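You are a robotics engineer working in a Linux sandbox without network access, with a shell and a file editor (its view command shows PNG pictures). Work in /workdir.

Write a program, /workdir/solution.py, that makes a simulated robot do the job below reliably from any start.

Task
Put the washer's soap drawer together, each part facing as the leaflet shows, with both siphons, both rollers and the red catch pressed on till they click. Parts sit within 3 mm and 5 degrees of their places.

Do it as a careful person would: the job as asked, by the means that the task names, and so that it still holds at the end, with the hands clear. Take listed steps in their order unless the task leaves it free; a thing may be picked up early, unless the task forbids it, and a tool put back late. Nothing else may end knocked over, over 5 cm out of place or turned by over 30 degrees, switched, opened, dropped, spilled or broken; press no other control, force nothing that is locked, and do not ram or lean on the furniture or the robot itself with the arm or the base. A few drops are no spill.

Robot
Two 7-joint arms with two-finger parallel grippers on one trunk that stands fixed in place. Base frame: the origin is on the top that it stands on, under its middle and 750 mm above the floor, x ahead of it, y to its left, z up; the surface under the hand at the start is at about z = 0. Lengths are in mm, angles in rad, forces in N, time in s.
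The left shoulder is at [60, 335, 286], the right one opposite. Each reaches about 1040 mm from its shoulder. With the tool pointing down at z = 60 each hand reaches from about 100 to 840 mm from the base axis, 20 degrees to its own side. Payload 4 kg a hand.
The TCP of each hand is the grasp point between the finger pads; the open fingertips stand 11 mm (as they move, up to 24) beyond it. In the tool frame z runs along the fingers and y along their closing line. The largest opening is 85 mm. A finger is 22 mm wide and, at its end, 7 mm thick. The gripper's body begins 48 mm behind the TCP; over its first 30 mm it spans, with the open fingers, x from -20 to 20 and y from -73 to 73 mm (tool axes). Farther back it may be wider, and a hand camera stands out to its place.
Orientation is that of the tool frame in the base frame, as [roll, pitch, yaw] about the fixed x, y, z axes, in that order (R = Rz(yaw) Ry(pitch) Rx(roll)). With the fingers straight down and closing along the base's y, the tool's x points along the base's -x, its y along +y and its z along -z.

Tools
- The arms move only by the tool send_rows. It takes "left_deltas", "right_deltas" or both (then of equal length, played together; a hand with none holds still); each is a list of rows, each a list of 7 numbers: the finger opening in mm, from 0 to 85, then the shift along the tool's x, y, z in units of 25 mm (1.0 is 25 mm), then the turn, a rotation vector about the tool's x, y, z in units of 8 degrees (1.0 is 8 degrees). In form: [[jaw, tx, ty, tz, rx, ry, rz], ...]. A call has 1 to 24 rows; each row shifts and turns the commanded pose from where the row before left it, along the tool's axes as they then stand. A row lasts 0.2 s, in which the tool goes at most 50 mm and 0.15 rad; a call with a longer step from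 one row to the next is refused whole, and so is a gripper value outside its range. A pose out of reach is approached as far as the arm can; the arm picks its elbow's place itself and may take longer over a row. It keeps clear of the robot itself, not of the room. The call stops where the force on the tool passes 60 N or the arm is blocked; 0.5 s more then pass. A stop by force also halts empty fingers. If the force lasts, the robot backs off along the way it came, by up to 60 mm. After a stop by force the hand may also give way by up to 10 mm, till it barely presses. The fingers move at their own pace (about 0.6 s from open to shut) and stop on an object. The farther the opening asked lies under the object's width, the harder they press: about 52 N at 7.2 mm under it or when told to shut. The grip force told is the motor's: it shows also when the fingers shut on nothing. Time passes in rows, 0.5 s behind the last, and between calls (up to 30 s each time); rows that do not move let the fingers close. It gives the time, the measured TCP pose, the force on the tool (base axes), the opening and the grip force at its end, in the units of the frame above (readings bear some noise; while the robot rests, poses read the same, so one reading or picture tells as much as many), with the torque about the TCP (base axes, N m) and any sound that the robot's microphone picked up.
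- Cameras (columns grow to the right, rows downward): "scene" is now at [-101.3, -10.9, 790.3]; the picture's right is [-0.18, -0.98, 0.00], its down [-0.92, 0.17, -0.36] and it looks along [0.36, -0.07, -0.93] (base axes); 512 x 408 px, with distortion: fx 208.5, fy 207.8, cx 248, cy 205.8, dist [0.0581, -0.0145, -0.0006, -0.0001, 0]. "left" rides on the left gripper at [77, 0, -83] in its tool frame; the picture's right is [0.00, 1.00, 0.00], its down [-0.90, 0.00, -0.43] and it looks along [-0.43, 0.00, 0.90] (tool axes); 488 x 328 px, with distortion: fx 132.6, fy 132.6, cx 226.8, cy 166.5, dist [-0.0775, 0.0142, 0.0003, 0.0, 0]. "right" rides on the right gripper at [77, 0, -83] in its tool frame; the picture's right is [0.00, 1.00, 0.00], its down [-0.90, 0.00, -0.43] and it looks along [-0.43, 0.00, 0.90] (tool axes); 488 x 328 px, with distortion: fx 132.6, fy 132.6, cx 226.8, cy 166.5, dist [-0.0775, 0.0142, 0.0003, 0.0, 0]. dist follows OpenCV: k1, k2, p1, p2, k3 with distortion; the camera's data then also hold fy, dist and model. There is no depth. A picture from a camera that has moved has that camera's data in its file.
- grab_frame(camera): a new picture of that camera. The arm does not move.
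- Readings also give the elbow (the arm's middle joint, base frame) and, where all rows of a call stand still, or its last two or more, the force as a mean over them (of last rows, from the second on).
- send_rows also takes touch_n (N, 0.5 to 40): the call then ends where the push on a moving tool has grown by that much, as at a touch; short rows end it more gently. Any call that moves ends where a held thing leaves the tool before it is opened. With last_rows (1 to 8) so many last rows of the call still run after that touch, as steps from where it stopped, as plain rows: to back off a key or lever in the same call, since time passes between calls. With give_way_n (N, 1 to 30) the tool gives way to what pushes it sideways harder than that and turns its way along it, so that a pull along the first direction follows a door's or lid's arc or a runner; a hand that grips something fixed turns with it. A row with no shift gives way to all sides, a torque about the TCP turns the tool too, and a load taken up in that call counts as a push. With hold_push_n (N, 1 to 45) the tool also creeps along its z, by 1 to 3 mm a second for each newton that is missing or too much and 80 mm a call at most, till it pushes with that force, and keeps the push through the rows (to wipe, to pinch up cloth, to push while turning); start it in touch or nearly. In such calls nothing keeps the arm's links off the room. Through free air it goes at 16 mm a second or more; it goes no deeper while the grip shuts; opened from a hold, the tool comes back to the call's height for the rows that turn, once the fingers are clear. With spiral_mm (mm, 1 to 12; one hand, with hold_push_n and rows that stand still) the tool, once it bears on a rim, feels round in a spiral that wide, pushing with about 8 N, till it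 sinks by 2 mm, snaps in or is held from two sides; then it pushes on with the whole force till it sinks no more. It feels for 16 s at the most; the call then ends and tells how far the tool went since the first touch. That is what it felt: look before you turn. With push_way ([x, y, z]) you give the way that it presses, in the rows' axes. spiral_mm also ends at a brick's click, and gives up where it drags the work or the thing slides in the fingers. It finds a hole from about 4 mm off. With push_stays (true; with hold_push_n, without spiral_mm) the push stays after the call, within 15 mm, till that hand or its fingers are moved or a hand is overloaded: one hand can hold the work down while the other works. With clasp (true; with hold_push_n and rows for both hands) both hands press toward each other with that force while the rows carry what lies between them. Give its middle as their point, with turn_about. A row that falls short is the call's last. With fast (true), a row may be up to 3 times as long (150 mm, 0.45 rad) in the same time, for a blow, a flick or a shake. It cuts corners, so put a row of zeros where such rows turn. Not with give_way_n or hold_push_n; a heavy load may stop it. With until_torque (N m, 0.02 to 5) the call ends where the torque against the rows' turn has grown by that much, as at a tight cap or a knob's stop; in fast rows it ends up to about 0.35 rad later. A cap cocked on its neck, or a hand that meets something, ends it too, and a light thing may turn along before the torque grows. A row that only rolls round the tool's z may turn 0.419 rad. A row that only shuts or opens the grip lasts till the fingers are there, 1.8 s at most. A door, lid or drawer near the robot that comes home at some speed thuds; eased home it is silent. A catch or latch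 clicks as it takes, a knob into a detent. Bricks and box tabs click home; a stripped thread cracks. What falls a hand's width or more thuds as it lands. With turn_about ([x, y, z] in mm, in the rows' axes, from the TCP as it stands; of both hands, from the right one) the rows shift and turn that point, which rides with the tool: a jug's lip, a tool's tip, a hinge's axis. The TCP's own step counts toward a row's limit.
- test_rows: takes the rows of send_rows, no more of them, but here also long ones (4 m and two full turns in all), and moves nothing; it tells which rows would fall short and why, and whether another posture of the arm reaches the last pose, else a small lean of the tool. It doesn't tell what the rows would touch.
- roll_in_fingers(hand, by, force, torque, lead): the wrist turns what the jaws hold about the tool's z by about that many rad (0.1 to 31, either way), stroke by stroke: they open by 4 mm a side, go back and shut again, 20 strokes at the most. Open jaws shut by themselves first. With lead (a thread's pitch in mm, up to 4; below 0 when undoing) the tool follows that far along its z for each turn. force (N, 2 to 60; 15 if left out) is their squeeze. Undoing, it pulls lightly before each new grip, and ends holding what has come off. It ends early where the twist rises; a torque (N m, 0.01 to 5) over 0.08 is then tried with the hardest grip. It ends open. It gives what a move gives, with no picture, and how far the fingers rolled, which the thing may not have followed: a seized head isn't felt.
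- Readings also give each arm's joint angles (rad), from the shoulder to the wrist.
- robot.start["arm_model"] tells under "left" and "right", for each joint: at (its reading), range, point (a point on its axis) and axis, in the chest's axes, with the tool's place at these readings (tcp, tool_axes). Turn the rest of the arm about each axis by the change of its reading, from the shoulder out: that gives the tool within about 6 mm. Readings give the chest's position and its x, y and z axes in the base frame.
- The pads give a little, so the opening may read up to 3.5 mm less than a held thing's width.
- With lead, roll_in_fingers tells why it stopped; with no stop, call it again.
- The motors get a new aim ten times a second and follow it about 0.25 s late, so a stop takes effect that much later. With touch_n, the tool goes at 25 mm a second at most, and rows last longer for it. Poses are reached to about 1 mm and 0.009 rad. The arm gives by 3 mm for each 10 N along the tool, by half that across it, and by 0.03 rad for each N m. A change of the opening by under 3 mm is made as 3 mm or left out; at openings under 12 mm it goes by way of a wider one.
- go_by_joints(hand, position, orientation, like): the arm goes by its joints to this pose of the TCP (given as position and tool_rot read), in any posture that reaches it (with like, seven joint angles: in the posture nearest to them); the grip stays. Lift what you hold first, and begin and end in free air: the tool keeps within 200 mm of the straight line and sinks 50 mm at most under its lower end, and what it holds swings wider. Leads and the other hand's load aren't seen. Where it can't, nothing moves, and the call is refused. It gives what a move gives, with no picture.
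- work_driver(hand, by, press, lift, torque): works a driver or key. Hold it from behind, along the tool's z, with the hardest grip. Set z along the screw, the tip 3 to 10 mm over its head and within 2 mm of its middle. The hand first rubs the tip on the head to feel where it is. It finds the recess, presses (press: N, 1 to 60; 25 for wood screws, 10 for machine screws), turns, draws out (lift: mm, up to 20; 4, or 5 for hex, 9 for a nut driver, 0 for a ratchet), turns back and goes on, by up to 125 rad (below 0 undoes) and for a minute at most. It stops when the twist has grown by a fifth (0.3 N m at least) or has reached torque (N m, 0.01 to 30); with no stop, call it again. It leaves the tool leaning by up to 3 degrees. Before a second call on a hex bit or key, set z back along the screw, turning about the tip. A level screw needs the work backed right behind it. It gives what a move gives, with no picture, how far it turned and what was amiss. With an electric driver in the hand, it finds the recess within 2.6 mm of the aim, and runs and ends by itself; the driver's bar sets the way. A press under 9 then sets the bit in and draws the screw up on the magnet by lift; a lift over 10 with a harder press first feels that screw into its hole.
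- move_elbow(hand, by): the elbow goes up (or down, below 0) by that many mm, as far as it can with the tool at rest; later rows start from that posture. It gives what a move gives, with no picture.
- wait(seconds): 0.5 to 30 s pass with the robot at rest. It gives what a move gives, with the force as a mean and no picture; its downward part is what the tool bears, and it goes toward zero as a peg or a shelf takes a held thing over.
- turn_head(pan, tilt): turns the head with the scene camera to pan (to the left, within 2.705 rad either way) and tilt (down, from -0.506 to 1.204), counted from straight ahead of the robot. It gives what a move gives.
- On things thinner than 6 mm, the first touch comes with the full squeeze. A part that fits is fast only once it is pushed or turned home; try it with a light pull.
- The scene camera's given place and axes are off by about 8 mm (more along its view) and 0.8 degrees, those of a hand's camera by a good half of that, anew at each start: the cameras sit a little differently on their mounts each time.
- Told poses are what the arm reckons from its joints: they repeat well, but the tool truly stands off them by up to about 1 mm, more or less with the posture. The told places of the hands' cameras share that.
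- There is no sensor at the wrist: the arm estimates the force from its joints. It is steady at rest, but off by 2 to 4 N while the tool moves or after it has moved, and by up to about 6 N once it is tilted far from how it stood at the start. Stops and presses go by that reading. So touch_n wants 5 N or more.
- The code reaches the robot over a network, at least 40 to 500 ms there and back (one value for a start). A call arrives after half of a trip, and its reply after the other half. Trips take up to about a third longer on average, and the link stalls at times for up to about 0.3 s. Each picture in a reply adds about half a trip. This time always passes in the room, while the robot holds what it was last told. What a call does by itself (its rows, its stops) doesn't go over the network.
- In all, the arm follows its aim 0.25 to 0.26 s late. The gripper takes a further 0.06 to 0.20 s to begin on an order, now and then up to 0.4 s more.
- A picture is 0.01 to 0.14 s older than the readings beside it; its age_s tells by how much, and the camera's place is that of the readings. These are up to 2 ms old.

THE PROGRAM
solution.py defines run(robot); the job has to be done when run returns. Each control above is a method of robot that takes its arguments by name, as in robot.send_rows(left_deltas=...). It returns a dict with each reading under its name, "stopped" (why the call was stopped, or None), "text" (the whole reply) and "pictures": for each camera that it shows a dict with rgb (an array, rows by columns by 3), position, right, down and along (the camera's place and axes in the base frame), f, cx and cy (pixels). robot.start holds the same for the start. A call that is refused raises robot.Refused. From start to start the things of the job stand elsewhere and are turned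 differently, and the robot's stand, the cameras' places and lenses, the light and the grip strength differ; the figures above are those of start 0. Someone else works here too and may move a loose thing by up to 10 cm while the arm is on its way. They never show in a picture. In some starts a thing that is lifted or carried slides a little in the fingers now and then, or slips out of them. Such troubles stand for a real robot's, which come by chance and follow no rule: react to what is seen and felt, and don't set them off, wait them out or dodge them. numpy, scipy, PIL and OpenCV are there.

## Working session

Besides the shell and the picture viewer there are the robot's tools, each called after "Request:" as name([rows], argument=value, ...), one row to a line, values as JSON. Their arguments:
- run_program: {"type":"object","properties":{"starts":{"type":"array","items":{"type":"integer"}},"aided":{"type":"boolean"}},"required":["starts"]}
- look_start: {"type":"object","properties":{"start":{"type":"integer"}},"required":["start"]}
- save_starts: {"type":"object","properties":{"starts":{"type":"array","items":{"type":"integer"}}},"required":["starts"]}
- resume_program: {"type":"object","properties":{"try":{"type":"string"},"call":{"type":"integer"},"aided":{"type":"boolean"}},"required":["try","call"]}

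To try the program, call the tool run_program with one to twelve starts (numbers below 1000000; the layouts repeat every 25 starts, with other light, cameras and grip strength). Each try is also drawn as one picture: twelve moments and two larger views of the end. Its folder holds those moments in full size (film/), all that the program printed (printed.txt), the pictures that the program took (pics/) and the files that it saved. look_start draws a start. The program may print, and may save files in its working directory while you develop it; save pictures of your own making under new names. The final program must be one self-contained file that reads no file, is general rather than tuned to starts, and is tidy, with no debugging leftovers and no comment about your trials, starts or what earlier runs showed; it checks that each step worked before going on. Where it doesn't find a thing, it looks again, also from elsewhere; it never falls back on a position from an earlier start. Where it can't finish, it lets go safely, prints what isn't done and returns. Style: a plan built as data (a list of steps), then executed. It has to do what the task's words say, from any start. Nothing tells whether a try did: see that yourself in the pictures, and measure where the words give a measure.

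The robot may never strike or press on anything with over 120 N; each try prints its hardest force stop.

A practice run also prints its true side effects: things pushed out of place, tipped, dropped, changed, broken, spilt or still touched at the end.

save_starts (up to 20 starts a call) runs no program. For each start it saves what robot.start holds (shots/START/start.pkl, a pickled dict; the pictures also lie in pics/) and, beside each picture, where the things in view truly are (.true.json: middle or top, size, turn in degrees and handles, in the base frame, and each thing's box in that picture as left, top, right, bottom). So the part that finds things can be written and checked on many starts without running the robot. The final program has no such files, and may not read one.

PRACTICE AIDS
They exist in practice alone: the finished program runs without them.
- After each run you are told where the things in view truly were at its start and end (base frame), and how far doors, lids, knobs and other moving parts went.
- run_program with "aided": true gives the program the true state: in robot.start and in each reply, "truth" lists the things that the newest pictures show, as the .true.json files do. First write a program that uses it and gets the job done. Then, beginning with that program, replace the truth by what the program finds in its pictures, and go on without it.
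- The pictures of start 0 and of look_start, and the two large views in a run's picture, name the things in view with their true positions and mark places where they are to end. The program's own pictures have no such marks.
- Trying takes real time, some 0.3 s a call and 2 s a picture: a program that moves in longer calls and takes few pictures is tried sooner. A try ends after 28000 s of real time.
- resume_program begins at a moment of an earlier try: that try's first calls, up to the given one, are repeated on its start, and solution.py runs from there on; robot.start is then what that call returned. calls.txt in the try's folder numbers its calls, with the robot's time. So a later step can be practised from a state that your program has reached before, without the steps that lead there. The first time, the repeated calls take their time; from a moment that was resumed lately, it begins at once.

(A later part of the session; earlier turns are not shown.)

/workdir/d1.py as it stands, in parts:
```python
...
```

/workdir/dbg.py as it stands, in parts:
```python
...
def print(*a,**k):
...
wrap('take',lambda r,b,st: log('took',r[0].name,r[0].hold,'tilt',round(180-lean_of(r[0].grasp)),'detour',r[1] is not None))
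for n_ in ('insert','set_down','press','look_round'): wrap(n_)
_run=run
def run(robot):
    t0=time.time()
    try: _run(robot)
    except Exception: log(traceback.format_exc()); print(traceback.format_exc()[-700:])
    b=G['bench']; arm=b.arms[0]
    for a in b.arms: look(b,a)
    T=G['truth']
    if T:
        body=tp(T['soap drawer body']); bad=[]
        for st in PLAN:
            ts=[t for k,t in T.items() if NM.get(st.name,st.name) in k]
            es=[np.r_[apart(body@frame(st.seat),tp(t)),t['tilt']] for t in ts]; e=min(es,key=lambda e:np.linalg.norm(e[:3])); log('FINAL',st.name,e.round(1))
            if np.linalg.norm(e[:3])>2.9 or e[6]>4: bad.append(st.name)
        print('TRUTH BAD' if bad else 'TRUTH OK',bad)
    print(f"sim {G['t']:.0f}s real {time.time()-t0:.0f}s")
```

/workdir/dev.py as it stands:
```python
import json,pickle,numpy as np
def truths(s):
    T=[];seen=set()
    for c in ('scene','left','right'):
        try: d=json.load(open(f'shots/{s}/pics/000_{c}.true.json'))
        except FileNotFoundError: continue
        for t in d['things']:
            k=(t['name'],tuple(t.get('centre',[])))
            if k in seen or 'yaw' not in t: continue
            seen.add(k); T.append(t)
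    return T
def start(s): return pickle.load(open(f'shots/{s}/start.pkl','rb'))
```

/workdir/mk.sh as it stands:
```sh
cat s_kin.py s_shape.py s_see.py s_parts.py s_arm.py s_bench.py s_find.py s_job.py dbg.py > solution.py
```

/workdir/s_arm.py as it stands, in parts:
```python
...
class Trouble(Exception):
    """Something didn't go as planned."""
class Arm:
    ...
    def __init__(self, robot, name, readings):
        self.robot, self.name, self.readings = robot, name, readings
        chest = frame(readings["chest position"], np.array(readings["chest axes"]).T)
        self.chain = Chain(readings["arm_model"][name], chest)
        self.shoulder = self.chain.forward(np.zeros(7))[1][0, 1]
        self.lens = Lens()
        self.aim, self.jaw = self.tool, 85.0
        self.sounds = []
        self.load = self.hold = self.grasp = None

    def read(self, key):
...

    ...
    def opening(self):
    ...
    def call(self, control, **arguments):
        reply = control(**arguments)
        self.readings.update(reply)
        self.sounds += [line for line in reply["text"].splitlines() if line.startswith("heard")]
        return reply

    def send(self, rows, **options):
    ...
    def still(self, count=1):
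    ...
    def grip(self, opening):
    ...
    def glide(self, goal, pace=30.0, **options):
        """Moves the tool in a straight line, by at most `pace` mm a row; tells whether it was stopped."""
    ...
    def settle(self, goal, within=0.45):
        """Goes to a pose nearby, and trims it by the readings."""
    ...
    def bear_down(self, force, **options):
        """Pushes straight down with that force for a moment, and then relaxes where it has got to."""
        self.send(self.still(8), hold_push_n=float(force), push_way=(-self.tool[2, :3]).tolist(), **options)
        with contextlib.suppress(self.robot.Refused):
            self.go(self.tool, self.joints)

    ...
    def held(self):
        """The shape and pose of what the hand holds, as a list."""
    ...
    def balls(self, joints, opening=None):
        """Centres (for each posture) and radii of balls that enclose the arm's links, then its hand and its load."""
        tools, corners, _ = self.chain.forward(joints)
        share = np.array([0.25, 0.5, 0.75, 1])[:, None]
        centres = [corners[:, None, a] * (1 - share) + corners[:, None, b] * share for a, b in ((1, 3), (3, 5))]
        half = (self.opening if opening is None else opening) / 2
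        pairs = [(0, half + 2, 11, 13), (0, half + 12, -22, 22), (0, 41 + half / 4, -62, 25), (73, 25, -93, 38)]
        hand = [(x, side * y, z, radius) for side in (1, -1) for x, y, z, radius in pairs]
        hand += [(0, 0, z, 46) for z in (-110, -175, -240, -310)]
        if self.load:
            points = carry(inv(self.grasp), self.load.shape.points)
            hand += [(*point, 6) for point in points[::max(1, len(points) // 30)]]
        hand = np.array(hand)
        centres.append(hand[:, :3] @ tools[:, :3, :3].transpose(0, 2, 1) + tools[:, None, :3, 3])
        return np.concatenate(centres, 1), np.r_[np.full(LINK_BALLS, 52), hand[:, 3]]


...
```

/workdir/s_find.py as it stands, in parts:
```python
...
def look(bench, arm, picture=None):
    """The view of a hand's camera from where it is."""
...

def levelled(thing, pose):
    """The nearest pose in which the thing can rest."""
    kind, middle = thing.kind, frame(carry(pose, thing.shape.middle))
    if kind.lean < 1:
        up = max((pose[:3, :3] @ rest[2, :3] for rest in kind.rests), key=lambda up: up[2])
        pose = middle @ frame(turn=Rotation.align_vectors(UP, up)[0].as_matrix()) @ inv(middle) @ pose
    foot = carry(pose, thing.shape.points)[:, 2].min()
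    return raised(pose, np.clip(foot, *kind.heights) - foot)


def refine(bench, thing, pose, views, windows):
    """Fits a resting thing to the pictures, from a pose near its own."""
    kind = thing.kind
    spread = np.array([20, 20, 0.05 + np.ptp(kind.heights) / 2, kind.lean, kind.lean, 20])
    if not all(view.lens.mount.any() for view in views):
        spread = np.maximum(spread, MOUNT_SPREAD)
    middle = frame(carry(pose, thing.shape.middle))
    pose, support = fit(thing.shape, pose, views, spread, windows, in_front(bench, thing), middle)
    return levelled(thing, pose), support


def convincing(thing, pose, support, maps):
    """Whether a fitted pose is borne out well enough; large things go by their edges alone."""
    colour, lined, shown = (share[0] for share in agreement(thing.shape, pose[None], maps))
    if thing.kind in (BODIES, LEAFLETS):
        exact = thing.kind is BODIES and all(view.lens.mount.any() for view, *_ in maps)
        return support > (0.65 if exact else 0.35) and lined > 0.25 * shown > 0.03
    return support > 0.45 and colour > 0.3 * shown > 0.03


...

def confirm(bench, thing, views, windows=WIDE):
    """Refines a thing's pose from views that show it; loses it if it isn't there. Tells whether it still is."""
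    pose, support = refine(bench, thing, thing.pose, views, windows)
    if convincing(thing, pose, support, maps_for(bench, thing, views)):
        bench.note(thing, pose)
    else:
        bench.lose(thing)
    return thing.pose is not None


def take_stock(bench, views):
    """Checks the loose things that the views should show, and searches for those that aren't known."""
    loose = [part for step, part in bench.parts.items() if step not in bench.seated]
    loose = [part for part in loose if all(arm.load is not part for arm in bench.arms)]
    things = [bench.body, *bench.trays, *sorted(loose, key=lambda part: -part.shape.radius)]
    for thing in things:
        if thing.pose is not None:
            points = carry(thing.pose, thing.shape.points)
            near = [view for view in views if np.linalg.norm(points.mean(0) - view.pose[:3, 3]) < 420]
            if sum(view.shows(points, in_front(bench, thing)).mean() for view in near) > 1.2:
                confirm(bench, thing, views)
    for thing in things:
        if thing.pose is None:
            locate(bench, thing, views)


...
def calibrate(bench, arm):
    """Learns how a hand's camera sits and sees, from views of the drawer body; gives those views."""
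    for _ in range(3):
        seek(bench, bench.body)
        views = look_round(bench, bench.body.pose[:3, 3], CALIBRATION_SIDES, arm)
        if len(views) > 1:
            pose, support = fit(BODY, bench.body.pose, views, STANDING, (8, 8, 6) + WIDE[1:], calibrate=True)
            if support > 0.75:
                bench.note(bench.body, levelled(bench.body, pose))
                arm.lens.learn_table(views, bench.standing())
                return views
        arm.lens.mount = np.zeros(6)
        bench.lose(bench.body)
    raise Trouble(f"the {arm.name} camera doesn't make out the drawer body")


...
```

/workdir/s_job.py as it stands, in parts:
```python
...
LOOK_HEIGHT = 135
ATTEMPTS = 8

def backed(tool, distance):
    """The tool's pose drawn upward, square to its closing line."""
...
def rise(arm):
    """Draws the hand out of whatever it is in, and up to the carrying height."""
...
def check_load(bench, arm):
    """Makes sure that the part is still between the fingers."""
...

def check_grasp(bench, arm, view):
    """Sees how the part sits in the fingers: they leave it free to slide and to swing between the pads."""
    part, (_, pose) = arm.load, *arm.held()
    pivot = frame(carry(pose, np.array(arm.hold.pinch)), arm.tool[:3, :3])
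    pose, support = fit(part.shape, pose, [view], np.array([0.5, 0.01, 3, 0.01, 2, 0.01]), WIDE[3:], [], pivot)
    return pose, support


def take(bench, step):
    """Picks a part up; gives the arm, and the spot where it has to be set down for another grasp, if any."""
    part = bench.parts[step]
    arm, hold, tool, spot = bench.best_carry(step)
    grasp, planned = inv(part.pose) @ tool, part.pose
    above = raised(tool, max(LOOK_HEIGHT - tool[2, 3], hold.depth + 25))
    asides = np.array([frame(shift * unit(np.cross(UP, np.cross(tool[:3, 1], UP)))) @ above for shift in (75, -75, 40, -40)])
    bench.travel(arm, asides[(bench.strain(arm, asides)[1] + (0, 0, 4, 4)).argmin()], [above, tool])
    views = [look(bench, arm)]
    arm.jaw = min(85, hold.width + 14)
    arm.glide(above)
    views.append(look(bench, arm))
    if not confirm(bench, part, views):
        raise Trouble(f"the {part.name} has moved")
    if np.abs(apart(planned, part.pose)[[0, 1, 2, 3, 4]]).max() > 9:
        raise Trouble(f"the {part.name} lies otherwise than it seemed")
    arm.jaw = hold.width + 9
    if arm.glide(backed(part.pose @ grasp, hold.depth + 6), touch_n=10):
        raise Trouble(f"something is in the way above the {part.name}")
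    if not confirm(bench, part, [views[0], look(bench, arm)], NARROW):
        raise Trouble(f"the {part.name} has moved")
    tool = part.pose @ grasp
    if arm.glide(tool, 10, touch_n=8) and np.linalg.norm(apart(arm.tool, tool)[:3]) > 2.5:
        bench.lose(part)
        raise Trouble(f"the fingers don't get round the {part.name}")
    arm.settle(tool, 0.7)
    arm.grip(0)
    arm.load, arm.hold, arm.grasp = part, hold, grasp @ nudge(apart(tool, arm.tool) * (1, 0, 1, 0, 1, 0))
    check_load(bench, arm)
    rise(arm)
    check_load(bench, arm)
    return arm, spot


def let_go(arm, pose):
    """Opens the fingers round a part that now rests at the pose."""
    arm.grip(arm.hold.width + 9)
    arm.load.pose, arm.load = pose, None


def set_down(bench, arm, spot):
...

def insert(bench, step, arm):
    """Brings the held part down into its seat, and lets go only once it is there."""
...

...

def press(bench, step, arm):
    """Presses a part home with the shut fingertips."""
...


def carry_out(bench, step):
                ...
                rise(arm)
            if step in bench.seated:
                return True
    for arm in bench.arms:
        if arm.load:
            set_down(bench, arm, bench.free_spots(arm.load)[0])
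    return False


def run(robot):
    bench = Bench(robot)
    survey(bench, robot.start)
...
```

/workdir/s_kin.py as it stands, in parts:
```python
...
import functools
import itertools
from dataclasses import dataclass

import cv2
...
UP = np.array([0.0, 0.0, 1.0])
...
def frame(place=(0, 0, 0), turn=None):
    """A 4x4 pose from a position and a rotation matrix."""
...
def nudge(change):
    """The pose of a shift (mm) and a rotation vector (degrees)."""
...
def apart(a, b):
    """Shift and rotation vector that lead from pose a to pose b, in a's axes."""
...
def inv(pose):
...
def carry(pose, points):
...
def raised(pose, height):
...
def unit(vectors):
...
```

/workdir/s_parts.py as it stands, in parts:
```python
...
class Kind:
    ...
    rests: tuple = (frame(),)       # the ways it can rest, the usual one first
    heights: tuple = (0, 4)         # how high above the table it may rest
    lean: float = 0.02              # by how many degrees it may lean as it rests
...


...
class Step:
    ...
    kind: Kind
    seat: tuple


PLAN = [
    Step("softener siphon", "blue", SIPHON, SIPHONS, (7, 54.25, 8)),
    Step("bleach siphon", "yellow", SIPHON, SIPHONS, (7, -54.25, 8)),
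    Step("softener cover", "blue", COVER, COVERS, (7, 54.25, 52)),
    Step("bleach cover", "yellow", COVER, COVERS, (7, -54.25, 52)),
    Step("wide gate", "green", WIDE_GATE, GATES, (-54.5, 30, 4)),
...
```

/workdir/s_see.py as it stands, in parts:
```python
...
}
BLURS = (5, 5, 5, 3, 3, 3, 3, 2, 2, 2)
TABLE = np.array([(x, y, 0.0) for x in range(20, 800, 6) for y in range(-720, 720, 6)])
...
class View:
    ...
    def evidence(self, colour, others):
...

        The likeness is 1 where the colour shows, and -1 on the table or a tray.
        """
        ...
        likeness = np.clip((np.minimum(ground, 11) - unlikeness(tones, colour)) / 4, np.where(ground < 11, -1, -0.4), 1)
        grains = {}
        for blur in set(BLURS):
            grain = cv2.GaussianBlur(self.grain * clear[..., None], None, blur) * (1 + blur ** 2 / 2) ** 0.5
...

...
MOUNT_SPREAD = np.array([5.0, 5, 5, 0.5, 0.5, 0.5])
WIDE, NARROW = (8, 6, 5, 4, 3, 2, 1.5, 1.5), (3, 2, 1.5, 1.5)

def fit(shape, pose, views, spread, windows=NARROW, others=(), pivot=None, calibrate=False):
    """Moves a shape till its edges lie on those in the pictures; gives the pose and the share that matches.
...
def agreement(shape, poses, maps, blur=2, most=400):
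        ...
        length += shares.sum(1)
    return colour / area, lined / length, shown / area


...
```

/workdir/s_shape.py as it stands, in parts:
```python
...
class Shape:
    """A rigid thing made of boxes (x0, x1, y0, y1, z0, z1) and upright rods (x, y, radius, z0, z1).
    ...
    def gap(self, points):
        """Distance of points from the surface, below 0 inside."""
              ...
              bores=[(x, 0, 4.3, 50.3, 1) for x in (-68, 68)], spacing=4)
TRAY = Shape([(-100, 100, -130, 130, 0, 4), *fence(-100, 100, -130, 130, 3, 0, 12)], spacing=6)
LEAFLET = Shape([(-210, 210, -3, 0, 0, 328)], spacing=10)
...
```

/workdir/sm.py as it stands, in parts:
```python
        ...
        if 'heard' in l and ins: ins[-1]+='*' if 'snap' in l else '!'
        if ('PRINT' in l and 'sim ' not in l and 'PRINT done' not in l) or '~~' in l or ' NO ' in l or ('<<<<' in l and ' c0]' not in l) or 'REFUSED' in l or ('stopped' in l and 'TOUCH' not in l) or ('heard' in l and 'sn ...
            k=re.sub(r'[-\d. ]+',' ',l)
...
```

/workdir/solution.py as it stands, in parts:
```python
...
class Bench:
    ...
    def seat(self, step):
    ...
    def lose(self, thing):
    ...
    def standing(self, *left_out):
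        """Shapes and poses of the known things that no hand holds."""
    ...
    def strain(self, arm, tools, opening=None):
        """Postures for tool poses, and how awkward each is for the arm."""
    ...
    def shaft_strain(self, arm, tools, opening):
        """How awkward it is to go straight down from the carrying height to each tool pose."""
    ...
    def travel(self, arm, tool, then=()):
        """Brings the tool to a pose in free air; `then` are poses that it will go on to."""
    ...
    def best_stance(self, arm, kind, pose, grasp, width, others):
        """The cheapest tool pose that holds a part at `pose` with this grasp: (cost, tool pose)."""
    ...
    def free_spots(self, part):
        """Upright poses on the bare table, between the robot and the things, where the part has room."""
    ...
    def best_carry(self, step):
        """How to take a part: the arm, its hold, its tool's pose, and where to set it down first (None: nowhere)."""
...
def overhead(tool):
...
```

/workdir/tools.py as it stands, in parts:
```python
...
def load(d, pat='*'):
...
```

```bash
cd /workdir && cp -r s_*.py /tmp/ 2>/dev/null; mkdir -p bak3 && cp s_*.py dbg.py bak3/ && python - <<'E'
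import re
def sub(f,a,b,n=1):
    s=open(f).read(); assert s.count(a)>=1,(f,a); open(f,'w').write(s.replace(a,b) if n==0 else s.replace(a,b,n))
# glare
sub('s_see.py','''        grains = {}
''','''        likeness = np.where(self.rgb.max(2) > GLARE, np.maximum(likeness, 0.1), likeness)
        grains = {}
''')
sub('s_see.py','BLURS = (','GLARE = 240\nBLURS = (')
sub('s_see.py','The likeness is 1 where the colour shows, and -1 on the table or a tray.','The likeness is 1 where the colour shows, -1 on the table or a tray, and about 0 in glare.')
sub('s_see.py','''    return colour / area, lined / length, shown / area
''','''    return np.minimum(colour, 1.5 * shown) / area, lined / length, shown / area
''')
sub('s_see.py','WIDE, NARROW = (8, 6, 5, 4, 3, 2, 1.5, 1.5), (3, 2, 1.5, 1.5)','''NARROW = (3, 2, 1.5, 1.5)
WIDE = (8, 6, 5, 4, *NARROW)
WIDEST = (24, 20, 16, 14, 12, 10, 8, *WIDE)''')
# arm
sub('s_arm.py','''        self.sounds = []
''','''        self.clicked = False
''')
sub('s_arm.py','''        self.sounds += [line for line in reply["text"].splitlines() if line.startswith("heard")]
''','''        for sound in re.findall(r"\\b(snap|click|pop)\\b", " ".join(re.findall("heard:.*", reply["text"]))):
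            self.clicked = sound != "pop"
''')
sub('s_kin.py','import itertools\n','import itertools\nimport re\n')
sub('s_arm.py','''        """Pushes straight down with that force for a moment, and then relaxes where it has got to."""
        self.send(self.still(8), hold_push_n=float(force), push_way=(-self.tool[2, :3]).tolist(), **options)
''','''        """Pushes straight down with that force for a moment, and then eases off where it has got to."""
        down = (-self.tool[2, :3]).tolist()
        self.send(self.still(8), hold_push_n=float(force), push_way=down, **options)
        if force > 12:
            self.send(self.still(6), hold_push_n=7.0, push_way=down)
''')
sub('s_arm.py','''        """Centres (for each posture) and radii of balls that enclose the arm's links, then its hand and its load."""''',
'''        """Centres (for each posture) and radii of balls that enclose the arm's links, then its hand.

        The hand is taken as it is, with its load, or else empty at the given opening.
        """''')
sub('s_arm.py','        if self.load:\n            points','        if self.load and opening is None:\n            points')
# find
sub('s_find.py','(8, 8, 6) + WIDE[1:], calibrate=True)\n            if support > 0.75','WIDEST, calibrate=True)\n            if support > 0.78')
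sub('s_find.py','''    things = [bench.body, *bench.trays, *sorted(loose, key=lambda part: -part.shape.radius)]
''','''    things = [bench.body]
    if all(arm.lens.mount.any() for arm in bench.arms):
        things += [*bench.trays, *sorted(loose, key=lambda part: -part.shape.radius)]
''')
sub('s_find.py','''    return support > 0.45 and colour > 0.3 * shown > 0.03
''','''    return shown > 0.15 and (support > 0.5 and colour > 0.3 * shown or support > 0.85 and colour > -0.1 * shown)
''')
sub('s_find.py','''def levelled(thing, pose):
    """The nearest pose in which the thing can rest."""
''','''def levelled(bench, thing, pose):
    """The nearest pose in which the thing can rest."""
''')
sub('s_find.py','''    return raised(pose, np.clip(foot, *kind.heights) - foot)
''','''    low, high = kind.heights
    if high == FLOOR and all(tray.pose is not None for tray in bench.trays):
        places = [carry(inv(tray.pose), middle[:3, 3]) for tray in bench.trays]
        low = high = FLOOR * any(TRAY.gap(place * (1, 1, 0)) < 1 for place in places)
    return raised(pose, np.clip(foot, low, high) - foot)
''')
sub('s_find.py','''    kind = thing.kind
    spread = np.array([20, 20, 0.05 + np.ptp(kind.heights) / 2, kind.lean, kind.lean, 20])
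''','''    kind, pose = thing.kind, levelled(bench, thing, pose)
    spread = np.array([20, 20, 0.05 + np.ptp(kind.heights) ** 2 / 32, kind.lean, kind.lean, 20])
''')
sub('s_find.py','levelled(thing, pose), support','levelled(bench, thing, pose), support')
sub('s_find.py','levelled(bench.body, pose)','levelled(bench, bench.body, pose)')
sub('s_find.py','''def confirm(bench, thing, views, windows=WIDE):
    """Refines a thing's pose from views that show it; loses it if it isn't there. Tells whether it still is."""
    pose, support = refine(bench, thing, thing.pose, views, windows)
''','''def confirm(bench, thing, views):
    """Refines a thing's pose from views that show it; loses it if it isn't there. Tells whether it still is."""
    pose, support = max((refine(bench, thing, thing.pose, views, windows) for windows in (NARROW, WIDE)), key=lambda fit: fit[1])
''')
sub('s_parts.py','heights: tuple = (0, 4) ','heights: tuple = (0, FLOOR)')
sub('s_shape.py','TRAY = Shape([(-100, 100, -130, 130, 0, 4)','FLOOR = 4\nTRAY = Shape([(-100, 100, -130, 130, 0, FLOOR)')
sub('s_parts.py','''    seat: tuple

''','''    seat: tuple
    corner: tuple = None            # the corner that goes in first, of a plate that fits snugly between walls

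''')
sub('s_parts.py','(7, 54.25, 52))','(7, 54.25, 52), (25.5, -52, 0))')
sub('s_parts.py','(7, -54.25, 52))','(7, -54.25, 52), (25.5, 52, 0))')
E
python - <<'E'
s=open('/workdir/s_job.py').read()
a=s.index('def check_grasp'); b=s.index('def let_go')
s=s[:a]+'''def check_grasp(bench, arm, view):
    """Sees whether the part has slid down between the pads, and notes how it now sits."""
    shape, pose = arm.held()[0]
    fits = [fit(shape, raised(pose, -slide), [view], np.array([0.5, 0.5, 3, 0.01, 0.01, 0.01]), WIDE[3:], bench.standing(),
                frame(pose[:3, 3])) for slide in (0, 5)]
    seen, support = max(fits, key=lambda fit: fit[1])
    if support > 0.7 and pose[2, 3] - seen[2, 3] > 2.5:
        arm.grasp = inv(raised(pose, seen[2, 3] - pose[2, 3])) @ arm.tool
    return seen, support


def take(bench, step):
    """Picks a part up; gives the arm, and the spot where it has to be set down for another grasp, if any."""
    part = bench.parts[step]
    arm, hold, tool, spot = bench.best_carry(step)
    grasp, planned = inv(part.pose) @ tool, part.pose
    above = raised(tool, max(LOOK_HEIGHT - tool[2, 3], hold.depth + 25))
    asides = []
    for side in (1, -1):
        options = np.array([frame(side * shift * unit(tool[:3, 1] * (1, 1, 0))) @ above for shift in (75, 40, 15)])
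        asides.append(options[(bench.strain(arm, options)[1] + (0, 4, 12)).argmin()])
    bench.travel(arm, asides[0], [asides[1], tool])
    views = [look(bench, arm)]
    arm.jaw = min(85, hold.width + 14)
    arm.glide(asides[1], 40)
    views.append(look(bench, arm))
    if not confirm(bench, part, views):
        raise Trouble(f"the {part.name} has moved")
    if np.abs(apart(planned, part.pose)[:5]).max() > 9:
        raise Trouble(f"the {part.name} lies otherwise than it seemed")
    arm.jaw = hold.width + 9
    arm.glide(above, 40)
    if arm.glide(backed(part.pose @ grasp, hold.depth + 6), touch_n=10):
        raise Trouble(f"something is in the way above the {part.name}")
    if not confirm(bench, part, [*views, look(bench, arm)]):
        raise Trouble(f"the {part.name} has moved")
    tool = part.pose @ grasp
    if arm.glide(tool, 10, touch_n=8) and np.linalg.norm(apart(arm.tool, tool)[:3]) > 2.5:
        bench.lose(part)
        raise Trouble(f"the fingers don't get round the {part.name}")
    arm.settle(tool, 0.7)
    arm.grip(0)
    arm.load, arm.hold, arm.grasp = part, hold, grasp @ nudge(apart(tool, arm.tool) * (1, 0, 1, 0, 1, 0))
    check_load(bench, arm)
    rise(arm)
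    check_load(bench, arm)
    return arm, spot


'''+s[b:]
a=s.index('def insert'); b=s.index('def press')
s=s[:a]+'''def cornered(step, outward, height, lean):
    """A shift in the drawer's frame that dips a plate's leading corner and moves it toward its two walls."""
    sx, sy, _ = np.sign(step.corner)
    corner = np.add(step.seat, step.corner)
    return frame(corner + (sx * outward, sy * outward, height)) @ nudge(lean * np.array([0, 0, 0, -4 * sy, 7 * sx, 0])) @ frame(-corner)


def insert(bench, step, arm):
    """Brings the held part down into its seat, and lets go only once it is there."""
    kind = step.kind
    _, tool = bench.best_stance(arm, kind, bench.seat(step), arm.grasp, arm.hold.width, bench.standing())
    if tool is None:
        raise Trouble(f"the {arm.name} hand can't bring the {step.name} to its seat", "regrasp")
    in_body = inv(bench.body.pose) @ tool @ inv(arm.grasp)

    def seated(shift=frame()):
        return bench.body.pose @ shift @ in_body @ arm.grasp

    def height():
        return arm.tool[2, 3] - seated()[2, 3]

    bench.travel(arm, overhead(tool), [tool])
    for goal in (kind.entry + 12, kind.entry + 3):
        check_load(bench, arm)
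        view = look(bench, arm)
        if not confirm(bench, bench.body, [view]):
            raise Trouble("the drawer body has moved")
        check_grasp(bench, arm, view)
        above = cornered(step, -2.5, goal, 1) if step.corner else frame(goal * UP)
        if arm.glide(seated(above), touch_n=10):
            raise Trouble(f"something is in the way of the {step.name}")
    arm.settle(seated(above))
    arm.clicked = False
    way = [frame(-3 * UP)]
    if step.corner:
        way = [cornered(step, *stage) for stage in ((-2.5, 4.5, 1), (2.5, 4.5, 1), (2, 2, 0.4), (1.5, -3, 0))]
    any(arm.glide(seated(shift), 5, touch_n=7) for shift in way)
    if height() > 2.8 and not step.corner:
        arm.bear_down(10, spiral_mm=2.5)
    check_load(bench, arm)
    if height() > 2.8:
        raise Trouble(f"the {step.name} doesn't go in")
    if kind.clicks:
        arm.bear_down(min(40, 0.8 * arm.read("grip_force")))
    let_go(arm, bench.seat(step))
    bench.seated.append(step)
    arm.glide(raised(arm.tool, 30), 10)
    views = [look(bench, arm)]
    if kind.clicks and not arm.clicked:
        press(bench, step, arm)
    rise(arm)
    check_seat(bench, step, [*views, look(bench, arm)])


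def check_seat(bench, step, views):
    confirm(bench, bench.body, views)


'''+s[b:]
s=s.replace('''            if step in bench.seated:
                return True
    for arm in bench.arms:
        if arm.load:
            set_down(bench, arm, bench.free_spots(arm.load)[0])
    return False''','''            if step in bench.seated:
                return True
        except Missing as missing:
            print(missing)
            break
    for arm in bench.arms:
        if arm.load:
            spots = bench.free_spots(arm.load)
            set_down(bench, arm, spots[bench.shaft_strain(arm, spots @ arm.grasp, arm.opening).argmin()])
    return False''').replace('ATTEMPTS = 8','ATTEMPTS = 4')
open('/workdir/s_job.py','w').write(s)
d=open('/workdir/dbg.py').read()
d=d.replace("'press','look_round')","'press','look_round','check_seat')")
d=d.replace('''            if np.linalg.norm(e[:3])>2.9 or e[6]>4: bad.append(st.name)''','''            if np.linalg.norm(e[:3])>2.9 or e[6]>4 or (st.kind.clicks and abs(e[2])>.4): bad.append(st.name)''')
open('/workdir/dbg.py','w').write(d)
E
sed -i "s/or ('stopped' in l and 'TOUCH' not in l)/or ('stopped' in l and 'TOUCH' not in l and 'sank' not in l)/; s/'PRINT done' not in l/'PRINT done' not in l and 'TRUTH OK' not in l/" sm.py
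sh mk.sh && python -c "import ast;ast.parse(open('/workdir/solution.py').read())" && OMP_NUM_THREADS=1 python d1.py 2>&1 | tail -4
```

```text
  File "/workdir/d1.py", line 10, in <module>
    for s in range(int(sys.argv[1]),int(sys.argv[2])):
                       ~~~~~~~~^^^
IndexError: list index out of range
```

```bash
cd /workdir && export OMP_NUM_THREADS=1; (python d1.py 0 13 > /tmp/a.txt 2>&1 &  python d1.py 13 25 > /tmp/b.txt 2>&1; wait); cat /tmp/a.txt /tmp/b.txt | cut -c1-110 | tail -28
```

```text
0 | body 1 sup 0.76 col  1.18 lin 0.61 sh 0.83 err   2   0 | flet 1 sup 0.72 col  0.97 lin 0.85 sh 0.63 err   
1 | body 1 sup 0.68 col  1.37 lin 0.55 sh 1.00 err   4   0 | flet 1 sup 0.67 col  0.83 lin 0.66 sh 0.70 err   
2 | body 1 sup 0.58 col -0.26 lin 0.53 sh 1.00 err   7   0 | flet 1 sup 0.82 col -0.70 lin 0.61 sh 0.71 err  1
3 | body 1 sup 0.62 col  1.22 lin 0.62 sh 0.95 err   3   0 | flet 1 sup 0.40 col  0.98 lin 0.76 sh 0.65 err   
4 | body 1 sup 0.76 col  0.00 lin 0.61 sh 0.94 err   3   0 | flet 1 sup 0.71 col  0.49 lin 0.63 sh 0.76 err   
5 | body 1 sup 0.82 col  1.03 lin 0.69 sh 1.00 err   6   0 | flet 1 sup 0.73 col  0.62 lin 0.59 sh 0.72 err   
6 | body 1 sup 0.93 col  0.89 lin 0.66 sh 1.00 err   6   0 | flet 1 sup 0.82 col  0.23 lin 0.76 sh 0.67 err   
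7 | body 1 sup 0.65 col  1.30 lin 0.54 sh 1.00 err   4   1 | flet 1 sup 0.55 col  0.99 lin 0.74 sh 0.72 err   
8 | body 1 sup 0.73 col  1.25 lin 0.60 sh 0.78 err   7   0 | flet 1 sup 0.69 col  0.97 lin 0.72 sh 0.72 err   
9 | body 1 sup 0.76 col  0.46 lin 0.64 sh 0.99 err   7   0 | flet 1 sup 0.50 col  0.42 lin 0.76 sh 0.49 err   
10 | body 1 sup 0.73 col  1.21 lin 0.60 sh 0.99 err   7   0 | flet 1 sup 0.63 col  1.00 lin 0.65 sh 0.67 err  
11 | body 1 sup 0.91 col  1.17 lin 0.65 sh 0.96 err   2   0 | flet 1 sup 0.86 col  1.04 lin 0.81 sh 0.64 err  
12 | body 1 sup 0.89 col  0.95 lin 0.61 sh 0.87 err   2   0 | flet 1 sup 0.67 col  0.66 lin 0.71 sh 0.74 err  
13 | body 1 sup 0.57 col  1.33 lin 0.60 sh 0.91 err   5   0 | flet 1 sup 0.67 col  0.90 lin 0.41 sh 0.83 err  
14 | body 1 sup 0.49 col  0.23 lin 0.42 sh 0.90 err   6   1 | flet 1 sup 0.57 col  0.58 lin 0.26 sh 0.88 err 4
15 | body 1 sup 0.91 col  1.20 lin 0.63 sh 0.90 err   3   1 | flet 1 sup 0.55 col  0.82 lin 0.50 sh 0.90 err  
16 | body 1 sup 0.70 col  0.83 lin 0.58 sh 0.85 err   2   0 | flet 1 sup 0.72 col  0.72 lin 0.87 sh 0.63 err  
17 | body 1 sup 0.63 col  1.38 lin 0.64 sh 1.00 err   3   0 | flet 1 sup 0.55 col  0.97 lin 0.82 sh 0.62 err  
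18 | body 1 sup 0.63 col  0.43 lin 0.63 sh 0.86 err   2   0 | flet 1 sup 0.81 col -0.54 lin 0.74 sh 0.67 err  
19 | body 1 sup 0.86 col  0.62 lin 0.58 sh 0.83 err   1   1 | flet 1 sup 0.65 col  0.39 lin 0.56 sh 0.85 err  
20 | body 1 sup 0.58 col  1.27 lin 0.57 sh 1.00 err   2   0 | flet 1 sup 0.74 col  0.80 lin 0.84 sh 0.58 err  
21 | body 1 sup 0.61 col  1.28 lin 0.66 sh 1.00 err   7   0 | flet 1 sup 0.81 col  1.08 lin 0.69 sh 0.51 err  
22 | body 1 sup 0.77 col  1.38 lin 0.61 sh 1.00 err   3   0 | flet 1 sup 0.63 col  1.03 lin 0.70 sh 0.67 err  
23 | body 1 sup 0.81 col  1.36 lin 0.67 sh 1.00 err   5   0 | flet 1 sup 0.71 col  1.14 lin 0.78 sh 0.48 err  
24 | body 1 sup 0.72 col  0.54 lin 0.57 sh 0.80 err   2   1 | flet 1 sup 0.77 col  0.37 lin 0.68 sh 0.66 err  
```

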